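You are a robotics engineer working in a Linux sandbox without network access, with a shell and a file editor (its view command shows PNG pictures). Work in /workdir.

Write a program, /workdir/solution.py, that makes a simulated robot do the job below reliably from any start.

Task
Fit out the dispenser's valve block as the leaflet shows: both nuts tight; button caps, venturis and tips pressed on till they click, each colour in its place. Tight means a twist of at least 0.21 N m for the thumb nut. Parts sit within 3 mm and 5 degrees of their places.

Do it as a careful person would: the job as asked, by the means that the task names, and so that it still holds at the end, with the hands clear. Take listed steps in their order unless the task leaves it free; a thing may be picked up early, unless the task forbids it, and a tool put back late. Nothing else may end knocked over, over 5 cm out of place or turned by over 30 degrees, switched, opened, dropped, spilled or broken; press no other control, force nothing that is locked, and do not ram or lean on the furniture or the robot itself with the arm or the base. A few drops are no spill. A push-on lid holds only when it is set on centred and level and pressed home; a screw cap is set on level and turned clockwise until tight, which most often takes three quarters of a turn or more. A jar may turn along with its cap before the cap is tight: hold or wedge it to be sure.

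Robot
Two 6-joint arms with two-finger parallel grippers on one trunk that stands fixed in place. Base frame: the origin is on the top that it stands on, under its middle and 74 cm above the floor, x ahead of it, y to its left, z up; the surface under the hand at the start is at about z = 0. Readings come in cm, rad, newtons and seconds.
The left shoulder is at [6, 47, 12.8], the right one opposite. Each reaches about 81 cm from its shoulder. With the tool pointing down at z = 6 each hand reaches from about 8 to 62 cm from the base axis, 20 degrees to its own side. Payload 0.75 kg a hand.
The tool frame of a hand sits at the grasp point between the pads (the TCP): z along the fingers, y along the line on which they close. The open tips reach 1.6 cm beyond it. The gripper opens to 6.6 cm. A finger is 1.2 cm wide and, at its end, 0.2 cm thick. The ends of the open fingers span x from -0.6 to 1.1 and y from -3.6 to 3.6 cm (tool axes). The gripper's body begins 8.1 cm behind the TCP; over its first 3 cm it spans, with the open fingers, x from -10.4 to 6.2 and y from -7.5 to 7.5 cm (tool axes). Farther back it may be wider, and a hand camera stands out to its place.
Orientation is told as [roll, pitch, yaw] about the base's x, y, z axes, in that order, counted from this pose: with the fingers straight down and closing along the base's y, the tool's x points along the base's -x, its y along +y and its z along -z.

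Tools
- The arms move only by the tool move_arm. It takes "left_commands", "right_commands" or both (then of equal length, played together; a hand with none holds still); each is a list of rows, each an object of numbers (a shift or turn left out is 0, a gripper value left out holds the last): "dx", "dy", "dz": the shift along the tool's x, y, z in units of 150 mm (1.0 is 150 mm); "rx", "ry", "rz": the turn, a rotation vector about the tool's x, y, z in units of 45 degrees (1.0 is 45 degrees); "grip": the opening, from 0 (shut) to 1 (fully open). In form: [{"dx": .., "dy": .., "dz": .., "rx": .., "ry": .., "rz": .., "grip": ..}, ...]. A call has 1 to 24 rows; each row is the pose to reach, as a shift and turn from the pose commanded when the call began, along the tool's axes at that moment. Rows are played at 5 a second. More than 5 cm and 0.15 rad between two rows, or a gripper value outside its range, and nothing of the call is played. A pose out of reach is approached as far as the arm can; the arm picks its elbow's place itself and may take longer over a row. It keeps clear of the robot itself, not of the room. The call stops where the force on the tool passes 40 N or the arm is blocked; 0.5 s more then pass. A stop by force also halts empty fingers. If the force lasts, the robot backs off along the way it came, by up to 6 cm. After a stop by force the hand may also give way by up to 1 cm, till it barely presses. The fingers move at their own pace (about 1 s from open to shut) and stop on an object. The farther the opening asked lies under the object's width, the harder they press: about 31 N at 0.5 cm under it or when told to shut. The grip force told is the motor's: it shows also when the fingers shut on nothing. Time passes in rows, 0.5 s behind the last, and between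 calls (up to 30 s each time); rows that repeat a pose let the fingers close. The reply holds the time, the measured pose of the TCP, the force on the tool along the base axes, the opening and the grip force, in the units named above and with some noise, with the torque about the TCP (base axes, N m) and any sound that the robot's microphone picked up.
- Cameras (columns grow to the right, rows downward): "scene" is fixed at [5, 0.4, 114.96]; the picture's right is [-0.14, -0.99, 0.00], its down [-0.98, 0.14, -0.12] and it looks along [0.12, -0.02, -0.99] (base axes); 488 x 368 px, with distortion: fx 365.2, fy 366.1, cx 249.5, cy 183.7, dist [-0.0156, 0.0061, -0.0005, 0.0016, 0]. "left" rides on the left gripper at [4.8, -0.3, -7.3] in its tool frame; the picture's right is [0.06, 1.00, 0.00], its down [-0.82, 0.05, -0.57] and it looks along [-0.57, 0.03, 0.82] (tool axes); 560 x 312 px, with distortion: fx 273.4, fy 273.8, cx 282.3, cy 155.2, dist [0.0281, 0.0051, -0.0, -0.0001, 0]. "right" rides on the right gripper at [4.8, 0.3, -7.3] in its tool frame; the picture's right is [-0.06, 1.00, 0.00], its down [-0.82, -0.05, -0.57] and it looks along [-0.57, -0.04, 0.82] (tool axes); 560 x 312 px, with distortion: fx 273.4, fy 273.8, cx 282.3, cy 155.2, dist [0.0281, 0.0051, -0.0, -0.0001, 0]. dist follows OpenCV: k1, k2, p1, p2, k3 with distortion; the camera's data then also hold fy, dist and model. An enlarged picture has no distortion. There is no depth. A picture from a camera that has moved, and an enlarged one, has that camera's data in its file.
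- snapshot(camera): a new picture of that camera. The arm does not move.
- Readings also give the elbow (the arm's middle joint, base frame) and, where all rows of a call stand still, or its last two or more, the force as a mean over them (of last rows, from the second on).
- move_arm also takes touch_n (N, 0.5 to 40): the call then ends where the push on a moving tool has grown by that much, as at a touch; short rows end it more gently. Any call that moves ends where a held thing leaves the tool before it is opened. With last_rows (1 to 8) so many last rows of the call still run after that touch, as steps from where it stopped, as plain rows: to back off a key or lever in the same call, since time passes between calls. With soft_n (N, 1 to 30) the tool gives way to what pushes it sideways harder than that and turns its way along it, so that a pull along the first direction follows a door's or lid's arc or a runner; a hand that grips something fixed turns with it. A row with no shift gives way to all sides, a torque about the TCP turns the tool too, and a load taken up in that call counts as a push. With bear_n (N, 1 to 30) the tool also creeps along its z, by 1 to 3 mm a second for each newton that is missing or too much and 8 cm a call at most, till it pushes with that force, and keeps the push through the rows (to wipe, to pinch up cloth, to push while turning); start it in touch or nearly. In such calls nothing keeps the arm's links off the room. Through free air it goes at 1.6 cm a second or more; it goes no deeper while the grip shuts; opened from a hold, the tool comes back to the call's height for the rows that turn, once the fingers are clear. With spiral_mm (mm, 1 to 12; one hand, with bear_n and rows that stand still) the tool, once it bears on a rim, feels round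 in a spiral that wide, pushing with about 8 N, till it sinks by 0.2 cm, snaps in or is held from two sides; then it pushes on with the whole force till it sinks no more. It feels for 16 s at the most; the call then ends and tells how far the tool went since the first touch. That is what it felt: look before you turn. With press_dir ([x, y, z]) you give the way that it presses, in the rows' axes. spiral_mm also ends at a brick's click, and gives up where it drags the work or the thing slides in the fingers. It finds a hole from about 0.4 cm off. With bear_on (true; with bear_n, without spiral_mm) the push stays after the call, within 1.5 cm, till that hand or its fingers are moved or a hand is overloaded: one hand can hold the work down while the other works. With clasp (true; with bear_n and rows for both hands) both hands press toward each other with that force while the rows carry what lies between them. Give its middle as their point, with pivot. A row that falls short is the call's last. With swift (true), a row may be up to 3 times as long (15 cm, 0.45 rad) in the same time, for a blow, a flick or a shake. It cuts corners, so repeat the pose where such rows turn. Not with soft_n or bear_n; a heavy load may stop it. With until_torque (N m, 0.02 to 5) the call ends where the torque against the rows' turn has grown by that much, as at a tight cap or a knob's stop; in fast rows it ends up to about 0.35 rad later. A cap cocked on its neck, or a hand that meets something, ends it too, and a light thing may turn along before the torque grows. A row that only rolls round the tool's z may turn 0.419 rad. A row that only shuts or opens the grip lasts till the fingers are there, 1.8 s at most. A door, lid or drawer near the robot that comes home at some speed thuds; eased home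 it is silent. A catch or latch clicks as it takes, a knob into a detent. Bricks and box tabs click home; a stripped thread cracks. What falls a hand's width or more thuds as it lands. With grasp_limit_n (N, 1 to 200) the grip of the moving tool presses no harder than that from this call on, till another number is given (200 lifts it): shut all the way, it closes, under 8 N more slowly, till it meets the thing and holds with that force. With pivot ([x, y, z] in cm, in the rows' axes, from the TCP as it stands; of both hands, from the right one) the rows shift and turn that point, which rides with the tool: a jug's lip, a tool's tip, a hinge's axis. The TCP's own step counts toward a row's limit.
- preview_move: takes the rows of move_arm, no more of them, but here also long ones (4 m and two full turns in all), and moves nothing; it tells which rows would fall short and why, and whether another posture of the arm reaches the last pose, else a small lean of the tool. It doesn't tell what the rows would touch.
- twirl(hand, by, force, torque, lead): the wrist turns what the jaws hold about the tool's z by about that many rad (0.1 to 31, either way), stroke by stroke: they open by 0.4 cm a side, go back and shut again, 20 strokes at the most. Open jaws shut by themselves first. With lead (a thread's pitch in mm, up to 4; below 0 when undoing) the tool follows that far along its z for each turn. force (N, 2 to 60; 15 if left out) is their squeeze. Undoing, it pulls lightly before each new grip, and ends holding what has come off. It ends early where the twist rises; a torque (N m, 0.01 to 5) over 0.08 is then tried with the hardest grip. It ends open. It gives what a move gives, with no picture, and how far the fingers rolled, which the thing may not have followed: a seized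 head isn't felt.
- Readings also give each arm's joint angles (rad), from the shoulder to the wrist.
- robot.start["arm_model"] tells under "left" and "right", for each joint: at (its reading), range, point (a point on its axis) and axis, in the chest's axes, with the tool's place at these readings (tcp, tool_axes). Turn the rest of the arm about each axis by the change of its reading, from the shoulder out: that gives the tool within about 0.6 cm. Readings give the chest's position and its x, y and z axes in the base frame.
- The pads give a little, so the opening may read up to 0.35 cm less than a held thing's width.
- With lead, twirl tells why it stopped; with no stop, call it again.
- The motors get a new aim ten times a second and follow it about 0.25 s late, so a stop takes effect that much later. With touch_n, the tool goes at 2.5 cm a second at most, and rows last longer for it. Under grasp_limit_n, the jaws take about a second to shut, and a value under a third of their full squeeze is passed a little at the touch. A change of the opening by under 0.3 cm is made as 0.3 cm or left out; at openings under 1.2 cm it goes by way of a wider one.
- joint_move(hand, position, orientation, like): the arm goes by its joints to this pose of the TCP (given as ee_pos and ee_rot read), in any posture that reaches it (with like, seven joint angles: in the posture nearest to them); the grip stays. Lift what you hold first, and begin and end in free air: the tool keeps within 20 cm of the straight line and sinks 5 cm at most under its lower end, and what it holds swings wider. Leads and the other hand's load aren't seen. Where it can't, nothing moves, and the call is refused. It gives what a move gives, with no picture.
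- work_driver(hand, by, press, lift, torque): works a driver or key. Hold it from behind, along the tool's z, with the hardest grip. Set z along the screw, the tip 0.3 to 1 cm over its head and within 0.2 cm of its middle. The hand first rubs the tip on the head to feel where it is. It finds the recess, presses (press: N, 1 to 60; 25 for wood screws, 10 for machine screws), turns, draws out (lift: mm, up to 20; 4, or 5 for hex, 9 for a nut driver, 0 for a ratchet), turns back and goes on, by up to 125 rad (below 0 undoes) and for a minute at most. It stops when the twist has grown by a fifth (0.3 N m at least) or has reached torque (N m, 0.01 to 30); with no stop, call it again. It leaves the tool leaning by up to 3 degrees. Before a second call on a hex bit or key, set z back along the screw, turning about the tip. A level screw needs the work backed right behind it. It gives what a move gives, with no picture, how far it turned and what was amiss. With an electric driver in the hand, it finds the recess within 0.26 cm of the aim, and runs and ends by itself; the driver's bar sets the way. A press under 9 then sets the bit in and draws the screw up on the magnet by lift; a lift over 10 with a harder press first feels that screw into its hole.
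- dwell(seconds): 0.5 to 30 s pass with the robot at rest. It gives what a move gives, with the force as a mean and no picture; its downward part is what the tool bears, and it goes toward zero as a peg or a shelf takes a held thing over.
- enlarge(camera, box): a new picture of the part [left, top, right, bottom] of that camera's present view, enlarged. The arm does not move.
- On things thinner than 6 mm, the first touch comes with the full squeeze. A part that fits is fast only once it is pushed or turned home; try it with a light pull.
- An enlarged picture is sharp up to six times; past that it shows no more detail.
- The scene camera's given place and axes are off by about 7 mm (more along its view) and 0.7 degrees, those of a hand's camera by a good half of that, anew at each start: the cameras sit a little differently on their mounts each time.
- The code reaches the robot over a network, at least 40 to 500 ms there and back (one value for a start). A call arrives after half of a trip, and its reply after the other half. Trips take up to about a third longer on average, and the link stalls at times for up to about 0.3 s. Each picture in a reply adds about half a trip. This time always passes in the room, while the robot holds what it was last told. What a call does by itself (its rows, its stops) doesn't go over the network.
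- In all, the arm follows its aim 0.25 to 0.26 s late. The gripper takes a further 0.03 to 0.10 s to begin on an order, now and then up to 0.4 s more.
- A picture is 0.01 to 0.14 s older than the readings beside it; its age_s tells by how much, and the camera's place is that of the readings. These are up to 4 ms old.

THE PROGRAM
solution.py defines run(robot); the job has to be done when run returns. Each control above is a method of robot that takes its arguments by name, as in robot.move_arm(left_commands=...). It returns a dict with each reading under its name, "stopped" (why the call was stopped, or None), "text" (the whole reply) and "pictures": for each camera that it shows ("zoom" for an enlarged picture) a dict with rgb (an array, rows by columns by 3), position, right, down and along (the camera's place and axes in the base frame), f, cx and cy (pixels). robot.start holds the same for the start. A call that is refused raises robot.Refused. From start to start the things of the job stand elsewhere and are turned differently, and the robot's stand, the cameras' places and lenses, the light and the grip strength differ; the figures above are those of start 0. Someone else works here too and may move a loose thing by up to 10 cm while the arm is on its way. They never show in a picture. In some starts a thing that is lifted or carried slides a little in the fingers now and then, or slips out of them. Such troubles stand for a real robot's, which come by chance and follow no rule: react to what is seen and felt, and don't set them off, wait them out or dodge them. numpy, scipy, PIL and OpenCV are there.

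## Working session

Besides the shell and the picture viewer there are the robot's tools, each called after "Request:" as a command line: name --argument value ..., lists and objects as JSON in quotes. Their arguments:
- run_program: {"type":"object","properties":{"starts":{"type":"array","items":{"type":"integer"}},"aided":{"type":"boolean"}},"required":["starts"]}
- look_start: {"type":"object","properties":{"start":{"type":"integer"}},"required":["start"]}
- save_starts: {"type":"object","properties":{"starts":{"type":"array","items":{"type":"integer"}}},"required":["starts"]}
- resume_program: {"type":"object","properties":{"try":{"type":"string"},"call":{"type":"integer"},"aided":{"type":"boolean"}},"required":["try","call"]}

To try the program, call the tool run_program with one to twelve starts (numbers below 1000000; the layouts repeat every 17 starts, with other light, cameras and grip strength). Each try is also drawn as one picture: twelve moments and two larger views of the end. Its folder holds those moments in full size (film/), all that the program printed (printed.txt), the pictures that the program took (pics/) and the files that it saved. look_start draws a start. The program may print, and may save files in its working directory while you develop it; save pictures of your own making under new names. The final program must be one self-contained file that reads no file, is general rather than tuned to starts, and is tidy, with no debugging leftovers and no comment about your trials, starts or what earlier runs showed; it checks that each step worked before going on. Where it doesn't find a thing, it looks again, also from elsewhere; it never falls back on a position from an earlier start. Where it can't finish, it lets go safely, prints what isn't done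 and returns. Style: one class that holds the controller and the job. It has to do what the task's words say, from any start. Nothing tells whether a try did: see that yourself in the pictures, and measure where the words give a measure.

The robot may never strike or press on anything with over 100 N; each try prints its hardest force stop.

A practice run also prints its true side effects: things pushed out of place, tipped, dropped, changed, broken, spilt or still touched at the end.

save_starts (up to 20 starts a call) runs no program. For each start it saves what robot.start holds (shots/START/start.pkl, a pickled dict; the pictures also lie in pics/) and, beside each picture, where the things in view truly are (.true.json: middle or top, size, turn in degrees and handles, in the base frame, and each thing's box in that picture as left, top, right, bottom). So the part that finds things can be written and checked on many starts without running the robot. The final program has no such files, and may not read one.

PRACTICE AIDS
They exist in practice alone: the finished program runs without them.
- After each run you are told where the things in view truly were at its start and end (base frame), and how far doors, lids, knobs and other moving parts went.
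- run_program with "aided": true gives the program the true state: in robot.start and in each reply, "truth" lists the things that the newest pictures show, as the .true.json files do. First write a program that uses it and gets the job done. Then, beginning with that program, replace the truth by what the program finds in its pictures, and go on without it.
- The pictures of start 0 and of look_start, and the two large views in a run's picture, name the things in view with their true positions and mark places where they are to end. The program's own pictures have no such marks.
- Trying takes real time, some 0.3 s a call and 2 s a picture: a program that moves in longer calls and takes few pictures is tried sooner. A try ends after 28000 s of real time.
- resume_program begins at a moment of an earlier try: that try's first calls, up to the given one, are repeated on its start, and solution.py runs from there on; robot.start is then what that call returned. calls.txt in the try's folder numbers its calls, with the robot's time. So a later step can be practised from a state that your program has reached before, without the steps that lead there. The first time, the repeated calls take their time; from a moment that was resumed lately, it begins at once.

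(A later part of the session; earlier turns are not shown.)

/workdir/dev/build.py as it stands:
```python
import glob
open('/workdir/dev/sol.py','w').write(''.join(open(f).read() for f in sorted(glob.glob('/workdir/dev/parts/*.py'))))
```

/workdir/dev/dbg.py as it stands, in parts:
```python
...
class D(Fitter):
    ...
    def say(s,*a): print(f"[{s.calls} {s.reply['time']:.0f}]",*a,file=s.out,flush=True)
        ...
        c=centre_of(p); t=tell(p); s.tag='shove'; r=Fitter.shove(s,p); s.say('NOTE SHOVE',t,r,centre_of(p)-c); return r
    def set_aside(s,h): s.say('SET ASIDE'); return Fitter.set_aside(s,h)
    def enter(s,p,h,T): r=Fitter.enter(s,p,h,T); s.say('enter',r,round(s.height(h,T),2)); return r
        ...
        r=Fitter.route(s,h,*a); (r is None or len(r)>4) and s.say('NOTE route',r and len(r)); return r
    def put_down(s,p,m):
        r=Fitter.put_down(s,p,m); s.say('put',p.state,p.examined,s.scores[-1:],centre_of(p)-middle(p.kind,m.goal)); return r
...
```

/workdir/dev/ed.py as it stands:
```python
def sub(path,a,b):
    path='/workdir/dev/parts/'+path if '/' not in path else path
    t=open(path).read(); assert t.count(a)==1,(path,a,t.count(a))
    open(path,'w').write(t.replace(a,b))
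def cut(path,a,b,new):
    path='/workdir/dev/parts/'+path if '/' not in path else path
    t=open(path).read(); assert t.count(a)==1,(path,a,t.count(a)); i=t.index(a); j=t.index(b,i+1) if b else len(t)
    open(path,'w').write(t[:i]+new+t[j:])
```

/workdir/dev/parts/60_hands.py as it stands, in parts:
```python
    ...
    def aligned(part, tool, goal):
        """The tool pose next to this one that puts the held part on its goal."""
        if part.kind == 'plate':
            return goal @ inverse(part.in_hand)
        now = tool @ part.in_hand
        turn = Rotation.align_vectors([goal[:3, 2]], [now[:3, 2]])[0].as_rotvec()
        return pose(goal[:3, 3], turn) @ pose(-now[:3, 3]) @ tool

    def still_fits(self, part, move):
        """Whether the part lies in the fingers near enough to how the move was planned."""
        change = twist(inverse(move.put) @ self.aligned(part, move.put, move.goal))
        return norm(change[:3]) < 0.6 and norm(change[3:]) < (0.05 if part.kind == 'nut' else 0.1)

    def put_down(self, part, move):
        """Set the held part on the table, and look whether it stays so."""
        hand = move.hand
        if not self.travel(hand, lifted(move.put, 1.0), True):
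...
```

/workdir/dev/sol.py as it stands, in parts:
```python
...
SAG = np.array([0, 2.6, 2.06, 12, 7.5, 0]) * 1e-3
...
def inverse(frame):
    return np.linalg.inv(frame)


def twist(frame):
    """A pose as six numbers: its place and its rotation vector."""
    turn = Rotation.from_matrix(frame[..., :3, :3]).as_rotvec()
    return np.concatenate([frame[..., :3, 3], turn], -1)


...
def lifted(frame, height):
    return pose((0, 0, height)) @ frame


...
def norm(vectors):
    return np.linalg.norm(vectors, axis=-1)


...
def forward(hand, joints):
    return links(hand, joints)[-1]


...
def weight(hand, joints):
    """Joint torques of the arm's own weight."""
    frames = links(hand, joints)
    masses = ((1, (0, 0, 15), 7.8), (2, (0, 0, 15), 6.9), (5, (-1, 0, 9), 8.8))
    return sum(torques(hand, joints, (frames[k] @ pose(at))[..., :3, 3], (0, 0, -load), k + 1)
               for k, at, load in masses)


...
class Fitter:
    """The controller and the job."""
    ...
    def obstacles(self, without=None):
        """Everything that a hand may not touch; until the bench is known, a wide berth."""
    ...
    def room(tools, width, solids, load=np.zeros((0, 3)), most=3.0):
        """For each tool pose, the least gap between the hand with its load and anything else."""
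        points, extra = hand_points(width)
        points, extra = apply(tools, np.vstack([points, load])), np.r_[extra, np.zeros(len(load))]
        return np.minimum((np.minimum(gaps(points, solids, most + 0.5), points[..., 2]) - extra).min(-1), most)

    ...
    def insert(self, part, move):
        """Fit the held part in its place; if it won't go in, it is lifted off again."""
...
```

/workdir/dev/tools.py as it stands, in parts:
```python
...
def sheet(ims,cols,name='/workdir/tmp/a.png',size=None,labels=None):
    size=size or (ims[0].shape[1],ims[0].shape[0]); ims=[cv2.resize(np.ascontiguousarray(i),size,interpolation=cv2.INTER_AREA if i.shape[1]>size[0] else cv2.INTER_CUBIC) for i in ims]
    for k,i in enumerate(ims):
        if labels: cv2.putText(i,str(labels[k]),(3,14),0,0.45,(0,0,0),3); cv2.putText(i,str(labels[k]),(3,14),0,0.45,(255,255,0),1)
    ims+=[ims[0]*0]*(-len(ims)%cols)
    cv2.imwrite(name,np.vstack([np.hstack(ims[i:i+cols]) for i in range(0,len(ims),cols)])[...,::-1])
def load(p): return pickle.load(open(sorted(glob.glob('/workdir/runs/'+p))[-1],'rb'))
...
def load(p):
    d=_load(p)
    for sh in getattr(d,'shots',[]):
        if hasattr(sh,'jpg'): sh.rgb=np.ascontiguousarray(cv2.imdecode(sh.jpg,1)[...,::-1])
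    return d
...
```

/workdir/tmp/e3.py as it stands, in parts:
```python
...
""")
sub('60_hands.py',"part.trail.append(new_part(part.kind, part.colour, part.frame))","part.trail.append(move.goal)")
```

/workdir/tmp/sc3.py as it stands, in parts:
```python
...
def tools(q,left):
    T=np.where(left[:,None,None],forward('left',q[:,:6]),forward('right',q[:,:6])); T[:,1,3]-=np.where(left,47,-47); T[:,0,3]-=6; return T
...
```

Request:
run_program --starts '[116,117,118,119,120,121,122,123,124,125,126,127]' --aided true

```text
start 116: the program ran to its end; ended at 1522 s after 953 calls; force stops 0; side effects: none; picture: runs/049_start116/film.png
truly, at the start (base frame, cm): inlet strainer middle [33.9, 41.4, 1.4], turned 115.0 degrees; inlet strainer middle [55.2, 22.7, 1.4], turned 156.0 degrees; inlet strainer middle [40.5, 13.3, 1.4], turned -131.0 degrees; inlet strainer middle [47.7, 36.7, 1.4], turned -41.0 degrees; retaining plate middle [42.7, -8.8, 1.8], turned -90.0 degrees; venturi middle [18.4, 19.5, 1.2], turned 26.0 degrees; metering tip middle [51.6, -32.1, 0.7], turned -30.0 degrees; button cap middle [34.1, -40.7, 2.7], turned 4.0 degrees; venturi middle [52.5, 28.5, 1.2], turned -56.0 degrees; metering tip middle [22.6, -27.5, 0.7], turned -103.0 degrees; button cap middle [39.4, -52.2, 0.9], turned -149.0 degrees; venturi middle [16.4, 37.5, 1.2], turned 111.0 degrees; metering tip middle [35.7, -51.7, 0.8], turned 25.0 degrees; button cap middle [49.5, -37.8, 0.9], turned 126.0 degrees; venturi middle [47.7, 21.1, 1.2], turned -101.0 degrees; metering tip middle [23.2, -39.4, 0.7], turned -68.0 degrees
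truly, at the end (base frame, cm): inlet strainer middle [33.5, -16.4, 5.5], turned 54.0 degrees; inlet strainer middle [33.5, -3.2, 5.5], turned 51.0 degrees; inlet strainer middle [33.5, -9.8, 5.5], turned -130.0 degrees; retaining plate middle [32.2, -6.6, 7.3], turned -90.0 degrees; venturi middle [27.2, 3.4, 6.9], turned 10.0 degrees; metering tip middle [23.9, 3.4, 5.6], turned 13.0 degrees; button cap middle [30.8, 3.4, 8.8], turned 95.0 degrees; venturi middle [27.2, -9.8, 6.9], turned -174.0 degrees; metering tip middle [23.9, -3.2, 5.6], turned 66.0 degrees; button cap middle [30.8, -3.2, 8.8], turned -104.0 degrees; venturi middle [27.2, -16.4, 6.9], turned 31.0 degrees; metering tip middle [23.9, -9.8, 5.6], turned -100.0 degrees; button cap middle [30.8, -9.8, 8.8], turned 172.0 degrees; venturi middle [27.2, -3.2, 6.9], turned 30.0 degrees; metering tip middle [23.9, -16.4, 5.6], turned -49.0 degrees; button cap middle [30.8, -16.4, 8.8], turned -19.0 degrees
The valve block is fitted out.

start 117: the program ran to its end; ended at 2069 s after 1141 calls; force stops 1, the hardest at 44 N; side effects: none; picture: runs/049_start117/film.png
truly, at the start (base frame, cm): inlet strainer middle [46.2, 31.0, 1.4], turned -72.0 degrees; inlet strainer middle [41.5, 48.6, 1.4], turned -16.0 degrees; inlet strainer middle [16.0, 36.3, 1.4], turned -163.0 degrees; inlet strainer middle [29.9, 47.7, 1.4], turned -11.0 degrees; retaining plate middle [43.3, -0.3, 1.8], turned -83.0 degrees; venturi middle [36.1, 42.4, 1.2], turned -174.0 degrees; metering tip middle [42.5, -49.3, 0.7], turned 3.0 degrees; button cap middle [25.6, -21.0, 0.9], turned -112.0 degrees; venturi middle [15.1, 24.4, 1.2], turned 31.0 degrees; metering tip middle [26.2,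 -31.8, 0.7], turned -125.0 degrees; button cap middle [37.3, -10.5, 0.9], turned 95.0 degrees; venturi middle [19.9, 16.9, 1.2], turned 83.0 degrees; metering tip middle [48.0, -22.4, 0.7], turned -137.0 degrees; button cap middle [40.0, -32.8, 2.7], turned -87.0 degrees; venturi middle [51.4, 33.4, 1.2], turned -82.0 degrees; metering tip middle [50.2, -28.7, 0.8], turned 51.0 degrees
truly, at the end (base frame, cm): inlet strainer middle [33.5, 8.4, 5.5], turned -61.0 degrees; inlet strainer middle [33.5, -4.8, 5.5], turned -46.0 degrees; inlet strainer middle [33.5, -11.4, 5.5], turned 80.0 degrees; retaining plate middle [32.2, -1.5, 7.3], turned -90.0 degrees; venturi middle [27.2, -11.4, 6.9], turned 41.0 degrees; metering tip middle [23.9, 8.4, 5.6], turned -92.0 degrees; button cap middle [30.8, 8.4, 8.8], turned -84.0 degrees; venturi middle [27.2, -4.8, 6.9], turned 27.0 degrees; metering tip middle [23.9, 1.8, 5.6], turned -5.0 degrees; button cap middle [30.8, 1.8, 8.8], turned 157.0 degrees; venturi middle [27.2, 1.8, 6.9], turned -64.0 degrees; metering tip middle [23.9, -4.8, 5.6], turned -19.0 degrees; button cap middle [30.8, -4.8, 8.8], turned -131.0 degrees; venturi middle [27.2, 8.4, 6.9], turned 149.0 degrees; metering tip middle [23.9, -11.4, 5.6], turned -13.0 degrees; button cap middle [30.8, -11.4, 8.8], turned -97.0 degrees
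A venturi has left the fingers: looking for it.
A venturi has left the fingers: looking for it.
The valve block is fitted out.

start 118: the program ran to its end; ended at 1569 s after 988 calls; force stops 0; side effects: none; picture: runs/049_start118/film.png
truly, at the start (base frame, cm): inlet strainer middle [35.9, 23.1, 1.4], turned 10.0 degrees; inlet strainer middle [51.6, 37.0, 1.4], turned -27.0 degrees; inlet strainer middle [19.2, 42.1, 1.4], turned -32.0 degrees; inlet strainer middle [22.5, 24.4, 1.4], turned -108.0 degrees; retaining plate middle [44.5, 3.5, 1.8], turned -90.0 degrees; venturi middle [53.1, 46.3, 1.2], turned 106.0 degrees; metering tip middle [36.1, -41.3, 0.8], turned 112.0 degrees; button cap middle [45.6, -39.8, 0.9], turned 105.0 degrees; venturi middle [13.9, 25.0, 1.2], turned 96.0 degrees; metering tip middle [38.5, -11.1, 0.8], turned -34.0 degrees; button cap middle [22.7, -26.8, 0.9], turned -69.0 degrees; venturi middle [30.3, 50.1, 1.2], turned 119.0 degrees; metering tip middle [51.1, -31.2, 0.8], turned -22.0 degrees; button cap middle [24.3, -35.6, 0.9], turned -152.0 degrees; venturi middle [49.1, 28.8, 1.2], turned -123.0 degrees; metering tip middle [39.8, -15.9, 0.8], turned -5.0 degrees
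truly, at the end (base frame, cm): inlet strainer middle [33.5, 6.8, 5.5], turned 40.0 degrees; retaining plate middle [32.1, 3.5, 7.3], turned -90.0 degrees; venturi middle [27.2, 13.4, 6.9], turned 144.0 degrees; metering tip middle [23.9, 13.4, 5.6], turned -20.0 degrees; button cap middle [30.8, 13.4, 8.8], turned 60.0 degrees; venturi middle [27.2, -6.4, 6.9], turned 40.0 degrees; metering tip middle [23.9, 6.8, 5.6], turned -20.0 degrees; button cap middle [30.8, 6.8, 8.8], turned 126.0 degrees; venturi middle [27.2, 0.2, 6.9], turned 31.0 degrees; metering tip middle [23.9, 0.2, 5.6], turned -91.0 degrees; button cap middle [30.8, 0.2, 8.8], turned 163.0 degrees; venturi middle [27.2, 6.8, 6.9], turned 19.0 degrees; metering tip middle [23.9, -6.4, 5.7], turned 19.0 degrees; button cap middle [30.8, -6.4, 8.8], turned 2.0 degrees; thumb nut middle [32.1, -11.1, 8.4], turned 49.0 degrees; thumb nut middle [32.1, 18.1, 8.4], turned 140.0 degrees
The valve block is fitted out.

start 119: the program ran to its end; ended at 1875 s after 1027 calls; force stops 0; side effects: none; picture: runs/049_start119/film.png
truly, at the start (base frame, cm): inlet strainer middle [12.5, 28.2, 1.4], turned -7.0 degrees; inlet strainer middle [45.1, 23.9, 1.4], turned -120.0 degrees; inlet strainer middle [18.3, 11.8, 1.4], turned -115.0 degrees; inlet strainer middle [23.0, 33.2, 1.4], turned 42.0 degrees; retaining plate middle [45.8, -5.1, 1.8], turned -91.0 degrees; venturi middle [38.1, 40.4, 1.2], turned 161.0 degrees; metering tip middle [25.0, -54.0, 0.8], turned -155.0 degrees; button cap middle [29.2, -43.4, 2.7], turned 95.0 degrees; venturi middle [35.3, 13.9, 1.2], turned 70.0 degrees; metering tip middle [39.7, -25.1, 0.8], turned -40.0 degrees; button cap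 middle [33.6, -27.2, 1.3], turned 36.0 degrees; venturi middle [52.6, 19.2, 1.2], turned -79.0 degrees; metering tip middle [23.8, -27.8, 0.8], turned -49.0 degrees; button cap middle [29.2, -52.3, 0.9], turned 156.0 degrees; venturi middle [60.8, 25.3, 1.2], turned 62.0 degrees; metering tip middle [26.3, -46.9, 0.8], turned -122.0 degrees
truly, at the end (base frame, cm): retaining plate middle [32.2, -6.5, 7.3], turned -90.0 degrees; venturi middle [27.2, -3.2, 6.9], turned -15.0 degrees; metering tip middle [23.9, 3.4, 5.6], turned 92.0 degrees; button cap middle [30.8, 3.4, 8.8], turned 95.0 degrees; venturi middle [27.2, -9.8, 6.9], turned 21.0 degrees; metering tip middle [23.9, -3.2, 5.6], turned -48.0 degrees; button cap middle [30.8, -3.2, 8.8], turned 72.0 degrees; venturi middle [27.2, 3.4, 6.9], turned 161.0 degrees; metering tip middle [23.9, -9.8, 5.6], turned -105.0 degrees; button cap middle [30.8, -9.8, 8.8], turned 96.0 degrees; venturi middle [27.2, -16.4, 6.9], turned 89.0 degrees; metering tip middle [23.9, -16.4, 5.6], turned -134.0 degrees; button cap middle [30.8, -16.4, 8.8], turned 103.0 degrees; thumb nut middle [32.1, 8.1, 8.4], turned -39.0 degrees; thumb nut middle [32.1, -21.1, 8.4], turned 38.0 degrees; tip board middle [36.5, -39.1, 0.9], turned -90.0 degrees
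The valve block is fitted out.

start 120: the program ran to its end; ended at 1580 s after 950 calls; force stops 0; side effects: none; picture: runs/049_start120/film.png
truly, at the start (base frame, cm): inlet strainer middle [35.1, 23.9, 1.4], turned -174.0 degrees; inlet strainer middle [49.8, 41.0, 1.4], turned -21.0 degrees; inlet strainer middle [22.8, 34.9, 1.4], turned 24.0 degrees; inlet strainer middle [45.1, 45.8, 1.4], turned 54.0 degrees; retaining plate middle [43.3, 3.9, 1.8], turned -85.0 degrees; metering tip middle [22.2, -33.9, 0.8], turned -151.0 degrees; button cap middle [47.4, -38.3, 0.9], turned -60.0 degrees; venturi middle [21.2, 48.5, 1.2], turned 100.0 degrees; button cap middle [43.6, -26.9, 2.7], turned -105.0 degrees; venturi middle [49.5, 50.8, 1.2], turned 84.0 degrees; metering tip middle [35.4, -46.5, 0.8], turned -96.0 degrees; button cap middle [28.1, -41.5, 0.9], turned -107.0 degrees; venturi middle [48.4, 28.9, 1.2], turned -41.0 degrees; metering tip middle [32.2, -45.3, 0.7], turned 13.0 degrees; button cap middle [43.3, -16.8, 0.9], turned 113.0 degrees; thumb nut middle [50.6, -12.8, 0.8], turned -105.0 degrees
truly, at the end (base frame, cm): inlet strainer middle [33.5, 0.2, 5.5], turned -159.0 degrees; inlet strainer middle [33.5, 6.8, 5.5], turned 84.0 degrees; retaining plate middle [32.0, 3.6, 7.3], turned -90.0 degrees; venturi middle [27.2, -6.4, 6.9], turned -37.0 degrees; metering tip middle [23.9, 13.4, 5.6], turned -35.0 degrees; button cap middle [30.8, 13.4, 8.8], turned 179.0 degrees; venturi middle [27.2, 0.2, 6.9], turned -69.0 degrees; metering tip middle [23.9, 6.8, 5.6], turned -99.0 degrees; button cap middle [30.8, 6.8, 8.8], turned -121.0 degrees; venturi middle [27.2, 13.4, 6.9], turned 148.0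 degrees; metering tip middle [23.9, 0.2, 5.6], turned -19.0 degrees; button cap middle [30.8, 0.2, 8.8], turned -91.0 degrees; venturi middle [27.2, 6.8, 6.9], turned 3.0 degrees; metering tip middle [23.9, -6.4, 5.6], turned -80.0 degrees; button cap middle [30.8, -6.4, 8.8], turned -172.0 degrees; thumb nut middle [32.1, -11.1, 8.4], turned 82.0 degrees
The valve block is fitted out.

start 121: the program ran to its end; ended at 1795 s after 1016 calls; force stops 0; side effects: none; picture: runs/049_start121/film.png
truly, at the start (base frame, cm): inlet strainer middle [20.0, 24.1, 1.4], turned 80.0 degrees; inlet strainer middle [16.8, 32.8, 1.4], turned -110.0 degrees; inlet strainer middle [25.8, 43.6, 1.4], turned 122.0 degrees; inlet strainer middle [38.0, 17.8, 1.4], turned 5.0 degrees; retaining plate middle [44.5, 3.5, 1.8], turned -90.0 degrees; venturi middle [50.7, 19.5, 1.2], turned -149.0 degrees; metering tip middle [49.2, -32.8, 0.7], turned 30.0 degrees; button cap middle [36.9, -15.9, 0.9], turned -108.0 degrees; venturi middle [27.4, 35.7, 1.2], turned 170.0 degrees; metering tip middle [25.0, -36.1, 0.7], turned -72.0 degrees; button cap middle [36.6, -46.5, 0.9], turned 38.0 degrees; venturi middle [49.9, 28.7, 1.2], turned -135.0 degrees; metering tip middle [53.3, -23.7, 0.7], turned -22.0 degrees; button cap middle [49.0, -22.4, 0.9], turned -132.0 degrees; venturi middle [59.9, 31.7, 1.2], turned 43.0 degrees; metering tip middle [49.6, -9.7, 0.7], turned -15.0 degrees
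truly, at the end (base frame, cm): inlet strainer middle [33.5, 13.4, 5.5], turned 166.0 degrees; inlet strainer middle [33.5, -6.4, 5.5], turned 156.0 degrees; retaining plate middle [32.0, 3.6, 7.3], turned -90.0 degrees; venturi middle [27.2, 13.4, 6.9], turned 4.0 degrees; metering tip middle [23.9, 13.4, 5.6], turned -84.0 degrees; button cap middle [30.8, 13.4, 8.8], turned -94.0 degrees; venturi middle [27.2, 0.2, 6.9], turned 11.0 degrees; metering tip middle [23.9, 6.8, 5.7], turned -59.0 degrees; button cap middle [30.8, 6.8, 8.8], turned 69.0 degrees; venturi middle [27.2, -6.4, 6.9], turned 72.0 degrees; metering tip middle [23.9, 0.2, 5.6], turned -41.0 degrees; button cap middle [30.8, 0.2, 8.8], turned -157.0 degrees; venturi middle [27.2, 6.8, 6.9], turned 34.0 degrees; metering tip middle [23.9, -6.4, 5.6], turned -56.0 degrees; button cap middle [30.8, -6.4, 8.8], turned -54.0 degrees; thumb nut middle [32.1, 18.1, 8.4], turned -130.0 degrees
The valve block is fitted out.

start 122: the program ran to its end; ended at 1581 s after 912 calls; force stops 0; side effects: none; picture: runs/049_start122/film.png
truly, at the start (base frame, cm): inlet strainer middle [28.3, 46.0, 1.4], turned -28.0 degrees; inlet strainer middle [45.2, 32.4, 1.4], turned -33.0 degrees; inlet strainer middle [33.6, 13.2, 1.4], turned -168.0 degrees; inlet strainer middle [23.3, 17.7, 1.4], turned 47.0 degrees; retaining plate middle [44.5, -6.5, 1.8], turned -90.0 degrees; venturi middle [45.5, 45.2, 1.2], turned -110.0 degrees; metering tip middle [48.2, -41.0, 0.8], turned -159.0 degrees; button cap middle [26.4, -44.2, 0.9], turned -78.0 degrees; venturi middle [55.1, 22.4, 1.2], turned 40.0 degrees; metering tip middle [37.7, -7.6, 0.7], turned -140.0 degrees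; button cap middle [40.8, -54.6, 0.9], turned -90.0 degrees; venturi middle [16.1, 28.1, 1.2], turned 120.0 degrees; metering tip middle [35.9, -53.0, 0.8], turned -78.0 degrees; button cap middle [29.5, -54.0, 0.9], turned -39.0 degrees; venturi middle [15.0, 36.2, 1.2], turned -156.0 degrees; metering tip middle [24.5, -27.9, 0.7], turned -71.0 degrees
truly, at the end (base frame, cm): inlet strainer middle [33.5, -16.4, 5.5], turned 148.0 degrees; retaining plate middle [32.1, -6.5, 7.3], turned -90.0 degrees; venturi middle [27.2, -9.8, 6.9], turned 121.0 degrees; metering tip middle [23.9, 3.4, 5.7], turned -33.0 degrees; button cap middle [30.8, 3.4, 8.8], turned -107.0 degrees; venturi middle [27.2, -3.2, 6.9], turned 91.0 degrees; metering tip middle [23.9, -3.2, 5.6], turned -27.0 degrees; button cap middle [30.8, -3.2, 8.8], turned -40.0 degrees; venturi middle [27.2, 3.4, 6.9], turned 28.0 degrees; metering tip middle [23.9, -9.8, 5.6], turned -11.0 degrees; button cap middle [30.8, -9.8, 8.8], turned -4.0 degrees; venturi middle [27.2, -16.4, 6.9], turned 144.0 degrees; metering tip middle [23.9, -16.4, 5.6], turned -163.0 degrees; button cap middle [30.8, -16.4, 8.8], turned -87.0 degrees; thumb nut middle [32.1, -21.1, 8.4], turned 5.0 degrees; thumb nut middle [32.1, 8.1, 8.4], turned -40.0 degrees
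A plate has left the fingers: looking for it.
The valve block is fitted out.

start 123: the program ran to its end; ended at 1970 s after 1010 calls; force stops 0; side effects: none; picture: runs/049_start123/film.png
truly, at the start (base frame, cm): inlet strainer middle [46.6, 30.6, 1.4], turned 136.0 degrees; inlet strainer middle [22.8, 20.6, 1.4], turned 104.0 degrees; inlet strainer middle [48.3, 16.9, 1.4], turned 81.0 degrees; inlet strainer middle [22.9, 28.4, 1.4], turned 3.0 degrees; retaining plate middle [45.4, -11.2, 1.8], turned -91.0 degrees; venturi middle [35.4, 42.4, 1.2], turned -39.0 degrees; metering tip middle [38.4, -23.6, 0.8], turned 104.0 degrees; button cap middle [49.6, -22.7, 0.9], turned 13.0 degrees; venturi middle [18.0, 14.8, 1.2], turned 78.0 degrees; metering tip middle [21.5, -36.3, 0.8], turned 158.0 degrees; button cap middle [27.7, -52.7, 0.9], turned -170.0 degrees; venturi middle [16.2, 33.2, 1.2], turned 23.0 degrees; metering tip middle [46.7, -34.0, 0.8], turned 80.0 degrees; button cap middle [29.8, -35.1, 2.7], turned 0.0 degrees; venturi middle [27.0, 24.2, 1.2], turned 85.0 degrees; metering tip middle [36.5, -54.1, 0.7], turned -7.0 degrees
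truly, at the end (base frame, cm): inlet strainer middle [33.5, 3.4, 5.5], turned 125.0 degrees; inlet strainer middle [33.5, -3.1, 5.5], turned 77.0 degrees; retaining plate middle [32.1, -6.6, 7.3], turned -90.0 degrees; venturi middle [27.2, 3.4, 6.9], turned 134.0 degrees; metering tip middle [23.9, 3.4, 5.6], turned -19.0 degrees; button cap middle [30.8, 3.4, 8.8], turned 133.0 degrees; venturi middle [27.2, -3.2, 6.9], turned -108.0 degrees; metering tip middle [23.9, -3.2, 5.6], turned 18.0 degrees; button cap middle [30.8, -3.2, 8.8], turned 144.0 degrees; venturi middle [27.2, -16.4, 6.9], turned 33.0 degrees; metering tip middle [23.9, -9.8, 5.6], turned -47.0 degrees; button cap middle [30.8, -9.8, 8.8], turned 59.0 degrees; venturi middle [27.2, -9.8, 6.9], turned 15.0 degrees; metering tip middle [23.9, -16.4, 5.6], turned -96.0 degrees; button cap middle [30.8, -16.4, 8.8], turned -173.0 degrees; thumb nut middle [32.1, 8.1, 8.4], turned 83.0 degrees
The valve block is fitted out.

start 124: the program ran to its end; ended at 1840 s after 971 calls; force stops 0; side effects: none; picture: runs/049_start124/film.png
truly, at the start (base frame, cm): inlet strainer middle [45.8, 50.3, 1.4], turned 110.0 degrees; inlet strainer middle [50.3, 17.5, 1.4], turned 7.0 degrees; inlet strainer middle [20.0, 28.8, 1.4], turned -25.0 degrees; inlet strainer middle [55.7, 29.7, 1.4], turned -95.0 degrees; retaining plate middle [44.5, 3.5, 1.8], turned -90.0 degrees; venturi middle [23.7, 49.6, 1.2], turned 135.0 degrees; metering tip middle [39.8, -44.7, 0.7], turned -70.0 degrees; button cap middle [49.3, -23.7, 0.9], turned 99.0 degrees; venturi middle [45.8, 26.8, 1.2], turned -176.0 degrees; metering tip middle [25.6, -35.8, 0.8], turned -121.0 degrees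; button cap middle [25.4, -20.5, 0.9], turned -142.0 degrees; venturi middle [41.2, 22.5, 1.2], turned 76.0 degrees; metering tip middle [45.9, -35.9, 0.8], turned 169.0 degrees; button cap middle [39.8, -14.1, 0.9], turned -148.0 degrees; venturi middle [51.3, 35.9, 1.2], turned 73.0 degrees; metering tip middle [46.3, -39.6, 0.7], turned -1.0 degrees
truly, at the end (base frame, cm): inlet strainer middle [33.5, 13.4, 5.5], turned 156.0 degrees; inlet strainer middle [33.5, -6.4, 5.5], turned -51.0 degrees; inlet strainer middle [33.5, 6.8, 5.5], turned -18.0 degrees; retaining plate middle [32.0, 3.6, 7.3], turned -90.0 degrees; venturi middle [27.2, 6.8, 6.9], turned 12.0 degrees; metering tip middle [23.9, 13.4, 5.7], turned -86.0 degrees; button cap middle [30.8, 13.4, 8.8], turned 114.0 degrees; venturi middle [27.2, 0.2, 6.9], turned 52.0 degrees; metering tip middle [23.9, 6.8, 5.6], turned -110.0 degrees; button cap middle [30.8, 6.8, 8.8], turned -157.0 degrees; venturi middle [27.2, -6.4, 6.9], turned 176.0 degrees; metering tip middle [23.9, 0.2, 5.6], turned -11.0 degrees; button cap middle [30.8, 0.2, 8.8], turned 153.0 degrees; venturi middle [27.2, 13.4, 6.9], turned 0.0 degrees; metering tip middle [23.9, -6.4, 5.6], turned -16.0 degrees; button cap middle [30.8, -6.4, 8.8], turned -44.0 degrees
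The valve block is fitted out.

start 125: the program ran to its end; ended at 1921 s after 968 calls; force stops 0; side effects: none; picture: runs/049_start125/film.png
truly, at the start (base frame, cm): inlet strainer middle [41.9, 28.5, 1.4], turned 167.0 degrees; inlet strainer middle [34.7, 12.3, 1.4], turned -51.0 degrees; inlet strainer middle [35.4, 18.4, 1.4], turned 154.0 degrees; retaining plate middle [42.1, -1.9, 1.8], turned -95.0 degrees; venturi middle [29.5, 19.6, 1.2], turned -9.0 degrees; metering tip middle [20.6, -42.1, 0.7], turned -44.0 degrees; button cap middle [28.5, -48.2, 0.9], turned 44.0 degrees; venturi middle [40.3, 22.9, 1.2], turned 163.0 degrees; metering tip middle [32.3, 7.5, 0.8], turned -164.0 degrees; button cap middle [42.7, -42.7, 0.9], turned 25.0 degrees; venturi middle [9.2, 28.6, 1.2], turned -171.0 degrees; metering tip middle [43.0, -26.7, 0.8], turned -75.0 degrees; button cap middle [19.5, -26.9, 0.9], turned 16.0 degrees; venturi middle [48.8, 25.1, 1.2], turned 55.0 degrees; metering tip middle [32.7, -17.1, 0.8], turned -47.0 degrees; button cap middle [31.5, -26.7, 2.7], turned 62.0 degrees
truly, at the end (base frame, cm): inlet strainer middle [28.5, -4.7, 5.5], turned 38.0 degrees; inlet strainer middle [28.5, 8.4, 5.5], turned -142.0 degrees; retaining plate middle [27.2, -1.5, 7.3], turned -90.0 degrees; venturi middle [22.2, -11.4, 6.9], turned 19.0 degrees; metering tip middle [18.9, 8.4, 5.6], turned 19.0 degrees; button cap middle [25.8, 8.4, 8.8], turned 120.0 degrees; venturi middle [22.2, -4.8, 6.9], turned -44.0 degrees; metering tip middle [18.9, 1.8, 5.6], turned 2.0 degrees; button cap middle [25.8, 1.8, 8.8], turned 85.0 degrees; venturi middle [22.2, 1.8, 6.9], turned 45.0 degrees; metering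 tip middle [18.9, -4.8, 5.6], turned -102.0 degrees; button cap middle [25.8, -4.8, 8.8], turned 31.0 degrees; venturi middle [22.2, 8.4, 6.9], turned 4.0 degrees; metering tip middle [18.9, -11.4, 5.6], turned -80.0 degrees; button cap middle [25.8, -11.4, 8.8], turned 107.0 degrees; thumb nut middle [27.1, -16.1, 8.4], turned -8.0 degrees
The valve block is fitted out.

start 126: the program ran to its end; ended at 1865 s after 1125 calls; force stops 0; side effects: none; picture: runs/049_start126/film.png
truly, at the start (base frame, cm): inlet strainer middle [55.0, 33.2, 1.4], turned -21.0 degrees; inlet strainer middle [12.7, 34.0, 1.4], turned 76.0 degrees; inlet strainer middle [27.8, 27.5, 1.4], turned 142.0 degrees; retaining plate middle [46.5, 1.7, 1.8], turned -82.0 degrees; venturi middle [22.1, 21.3, 1.2], turned -3.0 degrees; metering tip middle [36.6, -9.5, 0.7], turned 179.0 degrees; button cap middle [46.1, -19.7, 0.9], turned -76.0 degrees; venturi middle [46.1, 38.3, 1.2], turned -12.0 degrees; metering tip middle [23.3, -28.0, 0.7], turned -147.0 degrees; button cap middle [32.4, -45.5, 1.3], turned 171.0 degrees; venturi middle [12.6, 21.3, 1.2], turned 105.0 degrees; metering tip middle [52.2, -27.3, 0.8], turned 12.0 degrees; button cap middle [39.8, -33.5, 2.7], turned -112.0 degrees; venturi middle [52.2, 44.4, 1.2], turned -3.0 degrees; metering tip middle [50.6, -22.9, 0.7], turned -7.0 degrees; thumb nut middle [25.6, -19.0, 0.8], turned 113.0 degrees
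truly, at the end (base frame, cm): inlet strainer middle [33.5, 13.4, 5.5], turned 25.0 degrees; inlet strainer middle [33.5, -6.4, 5.5], turned 112.0 degrees; retaining plate middle [32.1, 3.6, 7.3], turned -90.0 degrees; venturi middle [27.2, 0.2, 6.9], turned 41.0 degrees; metering tip middle [23.9, 13.3, 5.7], turned -75.0 degrees; button cap middle [30.8, 13.4, 8.8], turned -90.0 degrees; venturi middle [27.2, -6.4, 6.9], turned 169.0 degrees; metering tip middle [23.9, 6.8, 5.7], turned -124.0 degrees; button cap middle [30.8, 6.8, 8.8], turned -34.0 degrees; venturi middle [27.2, 13.4, 6.9], turned 49.0 degrees; metering tip middle [23.9, 0.2, 5.6], turned -30.0 degrees; button cap middle [30.8, 0.2, 8.8], turned -145.0 degrees; venturi middle [27.2, 6.8, 6.9], turned 30.0 degrees; metering tip middle [23.9, -6.4, 5.6], turned -6.0 degrees; button cap middle [30.8, -6.4, 8.8], turned -99.0 degrees; thumb nut middle [32.1, 18.1, 8.4], turned 95.0 degrees
A cap has left the fingers: looking for it.
The valve block is fitted out.

start 127: the program ran to its end; ended at 2144 s after 1109 calls; force stops 0; side effects: none; picture: runs/049_start127/film.png
truly, at the start (base frame, cm): inlet strainer middle [21.2, 43.9, 1.4], turned 48.0 degrees; inlet strainer middle [46.5, 33.0, 1.4], turned -30.0 degrees; inlet strainer middle [7.6, 11.0, 1.4], turned -123.0 degrees; inlet strainer middle [30.5, 10.4, 1.4], turned -151.0 degrees; retaining plate middle [32.2, -11.2, 1.8], turned -85.0 degrees; venturi middle [15.6, 31.6, 1.2], turned 101.0 degrees; metering tip middle [19.6, -29.3, 0.7], turned -75.0 degrees; button cap middle [30.8, -44.2, 2.7], turned -23.0 degrees; venturi middle [44.0, 43.3, 1.2], turned -154.0 degrees; metering tip middle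 [36.6, -35.9, 0.8], turned -107.0 degrees; button cap middle [40.2, -25.3, 0.9], turned 2.0 degrees; venturi middle [39.0, 16.6, 1.2], turned -99.0 degrees; metering tip middle [12.0, -23.9, 0.8], turned 65.0 degrees; button cap middle [23.6, -27.1, 0.9], turned -13.0 degrees; venturi middle [1.6, 25.6, 1.2], turned 34.0 degrees; metering tip middle [38.4, -40.2, 0.8], turned -13.0 degrees
truly, at the end (base frame, cm): inlet strainer middle [23.5, -16.4, 5.5], turned -76.0 degrees; retaining plate middle [22.2, -6.5, 7.3], turned -90.0 degrees; venturi middle [17.2, -3.2, 6.9], turned 121.0 degrees; metering tip middle [13.9, 3.4, 5.6], turned -108.0 degrees; button cap middle [20.8, 3.4, 8.8], turned 51.0 degrees; venturi middle [17.2, -9.8, 6.9], turned 119.0 degrees; metering tip middle [13.9, -3.2, 5.6], turned -36.0 degrees; button cap middle [20.8, -3.2, 8.8], turned -147.0 degrees; venturi middle [17.2, 3.4, 6.9], turned 158.0 degrees; metering tip middle [13.9, -9.8, 5.6], turned -127.0 degrees; button cap middle [20.8, -9.8, 8.8], turned 32.0 degrees; venturi middle [17.2, -16.4, 6.9], turned -115.0 degrees; metering tip middle [13.9, -16.4, 5.6], turned -103.0 degrees; button cap middle [20.8, -16.4, 8.8], turned 127.0 degrees; thumb nut middle [22.1, 8.1, 8.4], turned -53.0 degrees; thumb nut middle [22.1, -21.1, 8.4], turned -86.0 degrees
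A venturi has left the fingers: looking for it.
The valve block is fitted out.
```

```bash
cd /workdir && python dev/brief.py '049_*' 2>&1 | grep -v -E "identify False .*:0\.[456]|LOOK end True|SURVEY \(\) \{'place|NOTE travel failed" | sed 's/; the commanded pose is now the measured one.*//' | cut -c1-150 | head -110
```

```text
== 049_start116
636 venturi/black TEXT move_arm None left hand out of reach, approached as far as the arm can: row 12 (row 12: the arm would meet the robot's body; sh
636 venturi/black take loose [] [0. 0. 0.] w 2.96 0.0 [0.8, -0.3, 1.9]
726 venturi/black in hand [0.64, 0.64, 0.44, 0.41, 0.47, 0.46, 0.43, 0.59, 0.47, 0.52] [-0. 0. -0.] [-0.07 -0.18 0.02] w 2.16
850 tip/teal in hand [0.7, 0.86] [ 0.18 -0.06 0.35] [-0.73 -1.09 -0.76] w 1.4
953  END real 857 [ done 19 {'take': 34, 'put': 14, 'exam': 19, 'stir': 4}
== 049_start117
115  revise - ['strainer/pale[29.4 47.6 1.4]^:0.89'] + ['strainer/pale[23.5 53.3 1.3]^:0.66']
115  identify False strainer/pale[29.4 47.6 1.4]^:0.89 [0. 0. 0.] [0.11]
115 strainer/pale LOOK FOR strainer/pale[29.4 47.6 1.4]^:0.89 [29.41 47.61 1.35] 4
658 venturi/black TEXT move_arm stopped in row 7 (left hand): the held thing left the tool
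658 venturi/black LOOK FOR venturi/black[41.9 13.9 2.8]^:0.80 [34.19 10.61 16.56] 4
863 venturi/black TEXT move_arm stopped in row 7 (right hand): the held thing left the tool
863 venturi/black put held False [0.91] [-30.46 1.32 0. ]
863 venturi/black LOOK FOR venturi/black[ 13.5 -12.7 1.1]L136:0.75 [ 16.16 -12.33 15.42] 4
948 tip/purple TEXT move_arm stopped in row 7 (right hand): the force on the tool passed its limit at 44 N (the readings are from after the stop); the
948 tip/purple put held False [0.28] [ 11.84 -13.56 -0.75]
1141  END real 1084 done 19 {'take': 40, 'put': 21, 'exam': 22, 'stir': 6}
== 049_start118
578 venturi/black take loose [0.53] [0. 0. 0.] w 3.56 0.2 [0.1, -0.6, -1.1]
988  END real 867 [ done 19 {'take': 36, 'put': 16, 'exam': 20, 'stir': 4}
== 049_start119
229 strainer/pale take loose [0.06] [0. 0. 0.] w 3.6 0.0 [-0.3, 1.1, 0.2]
233  revise - ['strainer/pale[16. 5.9 1.4]^:0.80'] + []
233  identify False strainer/pale[16. 5.9 1.4]^:0.80 [0. 0. 0.] [0.13]
233 strainer/pale LOOK FOR strainer/pale[16. 5.9 1.4]^:0.80 [15.95 5.85 1.35] 4
1027  END real 961 [ done 19 {'take': 34, 'put': 14, 'exam': 21, 'stir': 4}
== 049_start120
511  revise - ['cap/green[ 43.9 -24.5 0.9]^:0.69'] + []
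737  revise - ['tip/purple[ 51.9 -24.8 0.8]L-75:0.90'] + []
737  identify False tip/purple[ 51.9 -24.8 0.8]L-75:0.90 [0. 0. 0.] [0.03]
737 tip/purple LOOK FOR tip/purple[ 51.9 -24.8 0.8]L-75:0.90 [ 51.94 -24.78 0.75] 1
950  END real 885 [ done 19 {'take': 31, 'put': 12, 'exam': 20, 'stir': 4}
== 049_start121
115  surveyed 2 True 20
356  revise - ['strainer/pale[39.6 -5.6 1.3]^:0.55'] + []
1016  END real 947 [ done 19 {'take': 34, 'put': 15, 'exam': 19, 'stir': 4}
== 049_start122
232 plate/slate TEXT move_arm stopped in row 4 (right hand): the held thing left the tool
232 plate/slate LOOK FOR plate/slate[44.9 -5.9 1.6]^:1.00 [44.84 -5.6 5. ] 1
267  revise - ['nut/black[ 33.5 -30.1 2.6]^:0.77'] + ['nut/black[ 33.2 -28.9 0.7]^:0.78']
531  revise - ['venturi/black[55.1 23. 1.1]L-60:0.85'] + ['venturi/black[55.4 28.2 1.1]L-105:0.78']
531  identify False venturi/black[55.1 23. 1.1]L-60:0.85 [0. 0. 0.] [0.23, 0.1]
531 venturi/black LOOK FOR venturi/black[55.1 23. 1.1]L-60:0.85 [55.14 22.97 1.14] 4
912  END real 893 [ done 19 {'take': 31, 'put': 11, 'exam': 21, 'stir': 2}
== 049_start123
146  revise - ['strainer/pale[46.2 30.4 1.4]^:0.88'] + ['strainer/pale[49.7 24.9 1.3]^:0.80']
146  identify False strainer/pale[46.2 30.4 1.4]^:0.88 [0. 0. 0.] [0.23]
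146 strainer/pale LOOK FOR strainer/pale[46.2 30.4 1.4]^:0.88 [46.21 30.39 1.35] 4
1010  END real 981 [ done 19 {'take': 33, 'put': 14, 'exam': 20, 'stir': 3}
== 049_start124
118  surveyed 2 True 20
834  revise - ['tip/teal[ 45.7 -34.4 2.6]L-105:0.56'] + []
971  END real 934 [ done 19 {'take': 32, 'put': 13, 'exam': 19, 'stir': 4}
== 049_start125
314  identify False strainer/pale[ 18.1 -28.9 1.3]^:0.70 [0. 0. 0.] [0.29, 0.2, 0.1]
437  revise - ['strainer/pale[ 18.1 -28.9 1.3]^:0.70'] + []
462  revise - ['cap/blue[ 28.2 -48.2 0.9]^:0.80'] + ['cap/blue[ 33.9 -55.4 0.9]^:0.85']
462  identify False cap/blue[ 28.2 -48.2 0.9]^:0.80 [0. 0. 0.] [0.12]
462 cap/blue LOOK FOR cap/blue[ 28.2 -48.2 0.9]^:0.80 [ 28.23 -48.25 0.88] 1
522  revise - ['venturi/black[41. 23.4 1.1]L-90:0.75'] + ['venturi/black[41.1 23.6 1.1]L-75:0.70']
968  END real 951 [ done 19 {'take': 35, 'put': 16, 'exam': 20, 'stir': 1}
== 049_start126
534  revise - ['cap/green[ 32.3 -45.4 1.3]L75:0.83'] + []
570 cap/green TEXT move_arm stopped in row 7 (right hand): the held thing left the tool
570 cap/green LOOK FOR cap/green[ 33.7 -51.3 1.3]L80:0.80 [ 35.73 -45.38 16.32] 1
1052 tip/orange in hand [0.6, 0.93] [-0.18 -0.01 0.37] [ 0.18 0.03 -1.26] w 2.87
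1080  revise - ['tip/orange[44.2 15.9 1.5]^:0.80'] + ['tip/orange[45.6 17.9 0.8]L45:0.82']
1125  END real 1003 done 19 {'take': 38, 'put': 18, 'exam': 22, 'stir': 7}
== 049_start127
145  surveyed 2 True 20
230 strainer/pale take loose [0.15] [0. 0. 0.] w 3.6 0.1 [3.1, 5.6, 0.2]
234  revise - ['strainer/pale[31. 10.5 1.4]^:0.84'] + ['strainer/pale[39.1 8. 1.3]^:0.82']
234  identify False strainer/pale[31. 10.5 1.4]^:0.84 [0. 0. 0.] [0.09]
234 strainer/pale LOOK FOR strainer/pale[31. 10.5 1.4]^:0.84 [31.01 10.54 1.35] 4
283  revise - ['nut/black[ 20.9 -51.7 0.8]^:0.80'] + ['venturi/black[ 27.2 -51. 1.1]L-165:0.62']
284 nut/black TEXT move_arm None right hand out of reach, approached as far as the arm can: row 20 (row 20: the arm would meet the robot's body; short
284 nut/black take loose [] [0. 0. 0.] w 3.38 0.0 [0.2, -0.5, 1.8]
709 venturi/black TEXT move_arm stopped in row 6 (left hand): the held thing left the tool
709 venturi/black LOOK FOR venturi/black[42. 23.8 2.8]^:0.77 [40.22 21.62 16.48] 4
761 venturi/black LOOK FOR venturi/black[ 66.7 -27.4 1.1]L15:0.67 [ 66.72 -27.42 1.14] 4
763 venturi/black SEARCH BLOCK venturi
784 venturi/black SEARCH found [] 41s
1109  END real 1179 done 19 {'take': 38, 'put': 16, 'exam': 24, 'stir': 3}
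```

```bash
cd /workdir && grep -E "^\[(9[2-5][0-9]) " runs/049_start117/log.txt | sed 's/; the commanded pose is now the measured one.*//' | cut -c1-230; python - <<'E'
import sys,pickle
sys.path.insert(0,'dev')
from dbg import *
import tools
d=pickle.load(open('runs/049_start117/D.pkl','rb'))
for e in d.log:
    if 938<=e['call']<=950:
        r=e['reply']; print(e['call'],e['name'],e['tag'],r['right_ee_pos'],r['right_ee_rot'],r['right_contact_force'],r['right_width'],r['right_gripper_force'])
S=[s for s in d.shots if 934<=s.call<=955]
print([(s.call,s.tag) for s in S])
tools.sheet([cv2.imdecode(s.jpg,1)[...,::-1] for s in S][:9],3,size=(420,234),labels=[s.call for s in S])
E
```

```text
[920 1714]  in hand [0.82] [-0.01  0.09 -0.01] [ 0.49 -0.25  0.  ] w 2.15
[920 1714]  block 0.7 172 [ 0.02 -0.01 -0.02] [ 0.02 -0.06 -0.05]
[923 1716]  in hand [0.81] [-0.  0. -0.] [ 0.01 -0.03 -0.  ] w 2.15
[923 1716]  block 0.72 161 [ 0.01  0.   -0.02] [-0.01 -0.04 -0.13]
[926 1723]  push 6 [-0.01  0.04  0.18] [0.2, 0.9, 11.5] 2.15
[927 1724]  push 10 [-0.01  0.03  0.18] [-2.2, -0.6, 12.0] 2.15
[928 1725]  push 14 [-0.01  0.04  0.17] [0.1, -1.0, 15.8] 2.15
[929 1727] TEXT move_arm None heard: snap
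[929 1727]  push 18 [-0.01 -0.01  0.06] [-2.8, -2.7, 22.0] 2.15
[929 1727] enter True 0.06
[932 1732]  let go [-2.8, -2.7, 22.0] [ 26.75 -11.3    4.16] [ 0.13 -0.   57.  ]
[934 1732]  block 0.72 214 [ 0.02 -0.01 -0.01] [ 0.   -0.02  0.  ]
[934 1732]  on seat 0.72 218 0.08
[934 1732] STEP END venturi True
[934 1732] STEP tip
[934 1732] checkpoint tip real 934
[934 1732] EXAMINE tip/purple[ 25.8 -31.6   0.8]L-35:0.89
[937 1736] revise - [] + []
[937 1736]  identify True tip/purple[ 25.8 -31.7   0.8]L-34:0.89 [ 0.04 -0.1   0.  ] [0.86, 0.6, 0.5]
[937 1736] PLAN tip/purple[ 25.8 -31.7   0.8]L-34:0.89 right 5.0 37 open 2.2 way 0 turn 0 put 52 [ 14. -18.   0.] [0. 0. 1.] None 0.3s
[943 1748] take held [0.89] [-0.01  0.1   0.  ] w 1.36 32.3 [0.0, -0.4, -0.4]
[947 1757]  in hand [0.63, 0.79, 0.78, 0.81, 0.61, 0.32, 0.7, 0.3, 0.73, 0.28] [0.   0.03 0.  ] [ 0.14 -2.81  0.21] w 1.36
[948 1760] TEXT move_arm stopped in row 7 (right hand): the force on the tool passed its limit at 44 N (the readings are from after the stop)
[948 1760] put held False [0.28] [ 11.84 -13.56  -0.75]
[948 1760] PLAN tip/purple[ 25.8 -31.6   0.8]L-35:0.89 right 5.3 put 35 [ 12.94 -16.94   0.75] [ 0.71 -0.71  0.  ] None 0.3s
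[954 1772]  in hand [0.79, 0.75, 0.33, 0.75, 0.33, 0.33, 0.66, 0.3, 0.77, 0.41] [ 0. -0.  0.] [0.02 0.01 0.03] w 1.36
[958 1779]  let go [0.3, 1.2, 1.4] [ 12.89 -16.89   0.81] [ 40.54 -40.07  -0.18]
938 move_arm take tip [26.73, -32.3, 4.23] [0.025, -0.639, 2.499] [-1.1, 0.9, 0.4] 2.26 0.0
941 move_arm take tip [26.77, -32.38, 1.87] [0.028, -0.641, 2.485] [-0.3, -0.3, -0.6] 2.26 0.1
942 move_arm take tip [26.77, -32.37, 1.87] [0.026, -0.64, 2.486] [-0.2, 0.6, 0.3] 1.36 32.2
943 move_arm take tip [26.65, -32.37, 4.03] [0.026, -0.642, 2.484] [0.0, -0.4, -0.4] 1.36 32.3
944 move_arm carry tip [17.85, -20.95, 7.13] [0.705, 0.526, 0.066] [3.3, 1.6, -0.9] 1.36 32.1
945 move_arm carry tip [14.65, -19.41, 3.18] [-0.042, 0.901, -1.099] [-0.8, -0.7, 0.2] 1.36 32.6
948 move_arm carry tip [15.27, -19.23, 2.92] [-0.051, 0.955, -1.145] [-0.2, -0.1, 5.1] 1.36 32.2
949 move_arm carry tip [15.28, -19.28, 6.74] [-0.063, 0.951, -1.157] [1.2, 0.8, -1.6] 1.36 32.1
950 joint_move carry tip [15.27, -19.27, 6.75] [-0.063, 0.951, -1.155] [0.0, -1.1, -0.2] 1.36 32.2
[(934, 'carry venturi'), (936, 'examine tip'), (937, 'examine tip'), (939, 'take tip'), (940, 'take tip'), (946, 'carry tip'), (947, 'carry tip'), (953, 'carry tip'), (954, 'carry tip')]
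```

View /workdir/tmp/a.png

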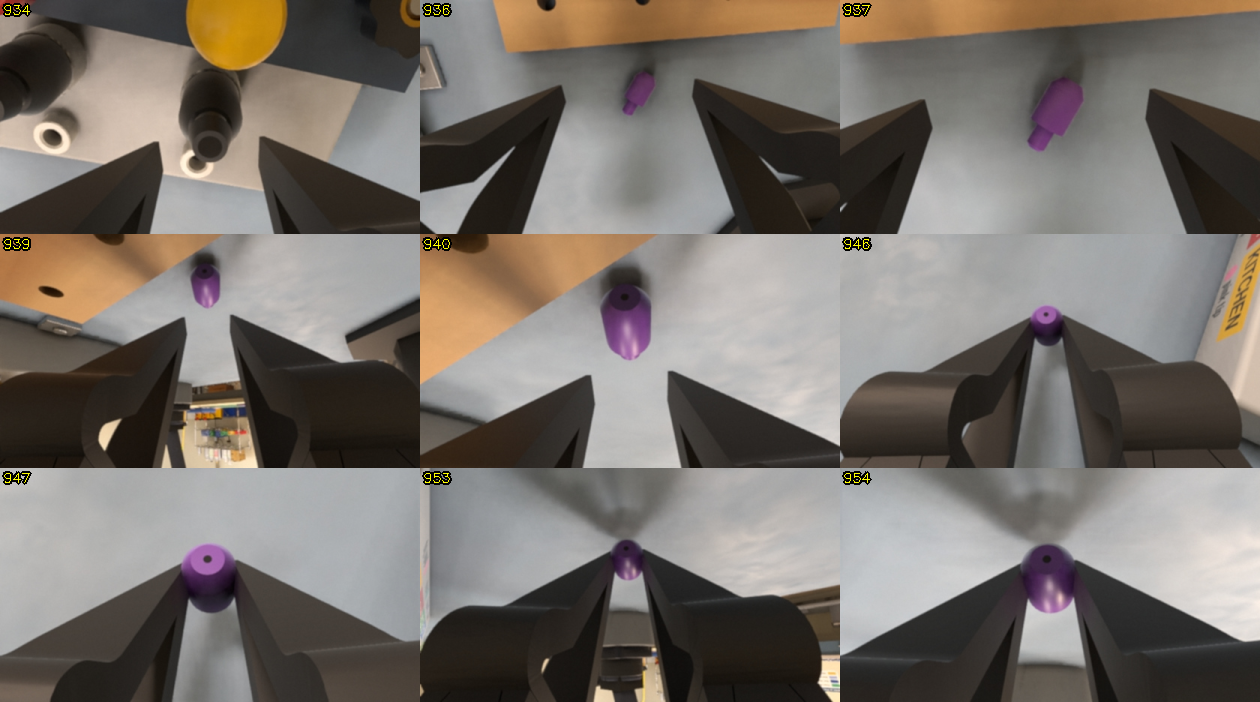

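```bash
cd /workdir && python - <<'E'
import sys; sys.path.insert(0,'dev')
from ed import *
cut('60_hands.py','    def still_fits','    def put_down','''    def still_fits(self, part, move):
        """Whether the part lies in the fingers near enough to how the move was planned to leave the hand room."""
        tool = self.aligned(part, move.put, move.goal)
        change = twist(inverse(move.put) @ tool)
        return (norm(change[:3]) < 0.6 and norm(change[3:]) < (0.05 if part.kind == 'nut' else 0.1)
                and self.room(tool, part.span, self.obstacles()) > -0.2)

''')
sub('/workdir/dev/dbg.py','''    def set_aside(s,h)''','''    def still_fits(s,p,m):
        r=Fitter.still_fits(s,p,m); g=s.room(s.aligned(p,m.put,m.goal),p.span,s.obstacles()); g<-0.05 and s.say('NOTE room',round(float(g),2),r,m.place); return r
    def set_aside(s,h)''')
E
python dev/build.py; python - <<'E'
import sys,pickle
sys.path.insert(0,'/workdir/dev')
from dbg import *
d=pickle.load(open('/workdir/runs/049_start117/D.pkl','rb'))
e=[e for e in d.log if e['call']==948][0]
T=forward('right',e['commands'][-1]+d.offset['right']+SAG*weight('right',e['commands'][-1])); print(T, Fitter.room(lifted(T,0.1),1.5,[]))
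E
rm -f log.txt
```

```text
[[ -0.29   0.87  -0.41  14.64]
 [  0.49   0.5    0.71 -19.15]
 [  0.82   0.01  -0.57   2.26]
 [  0.     0.     0.     1.  ]] -0.4550152712203519
```

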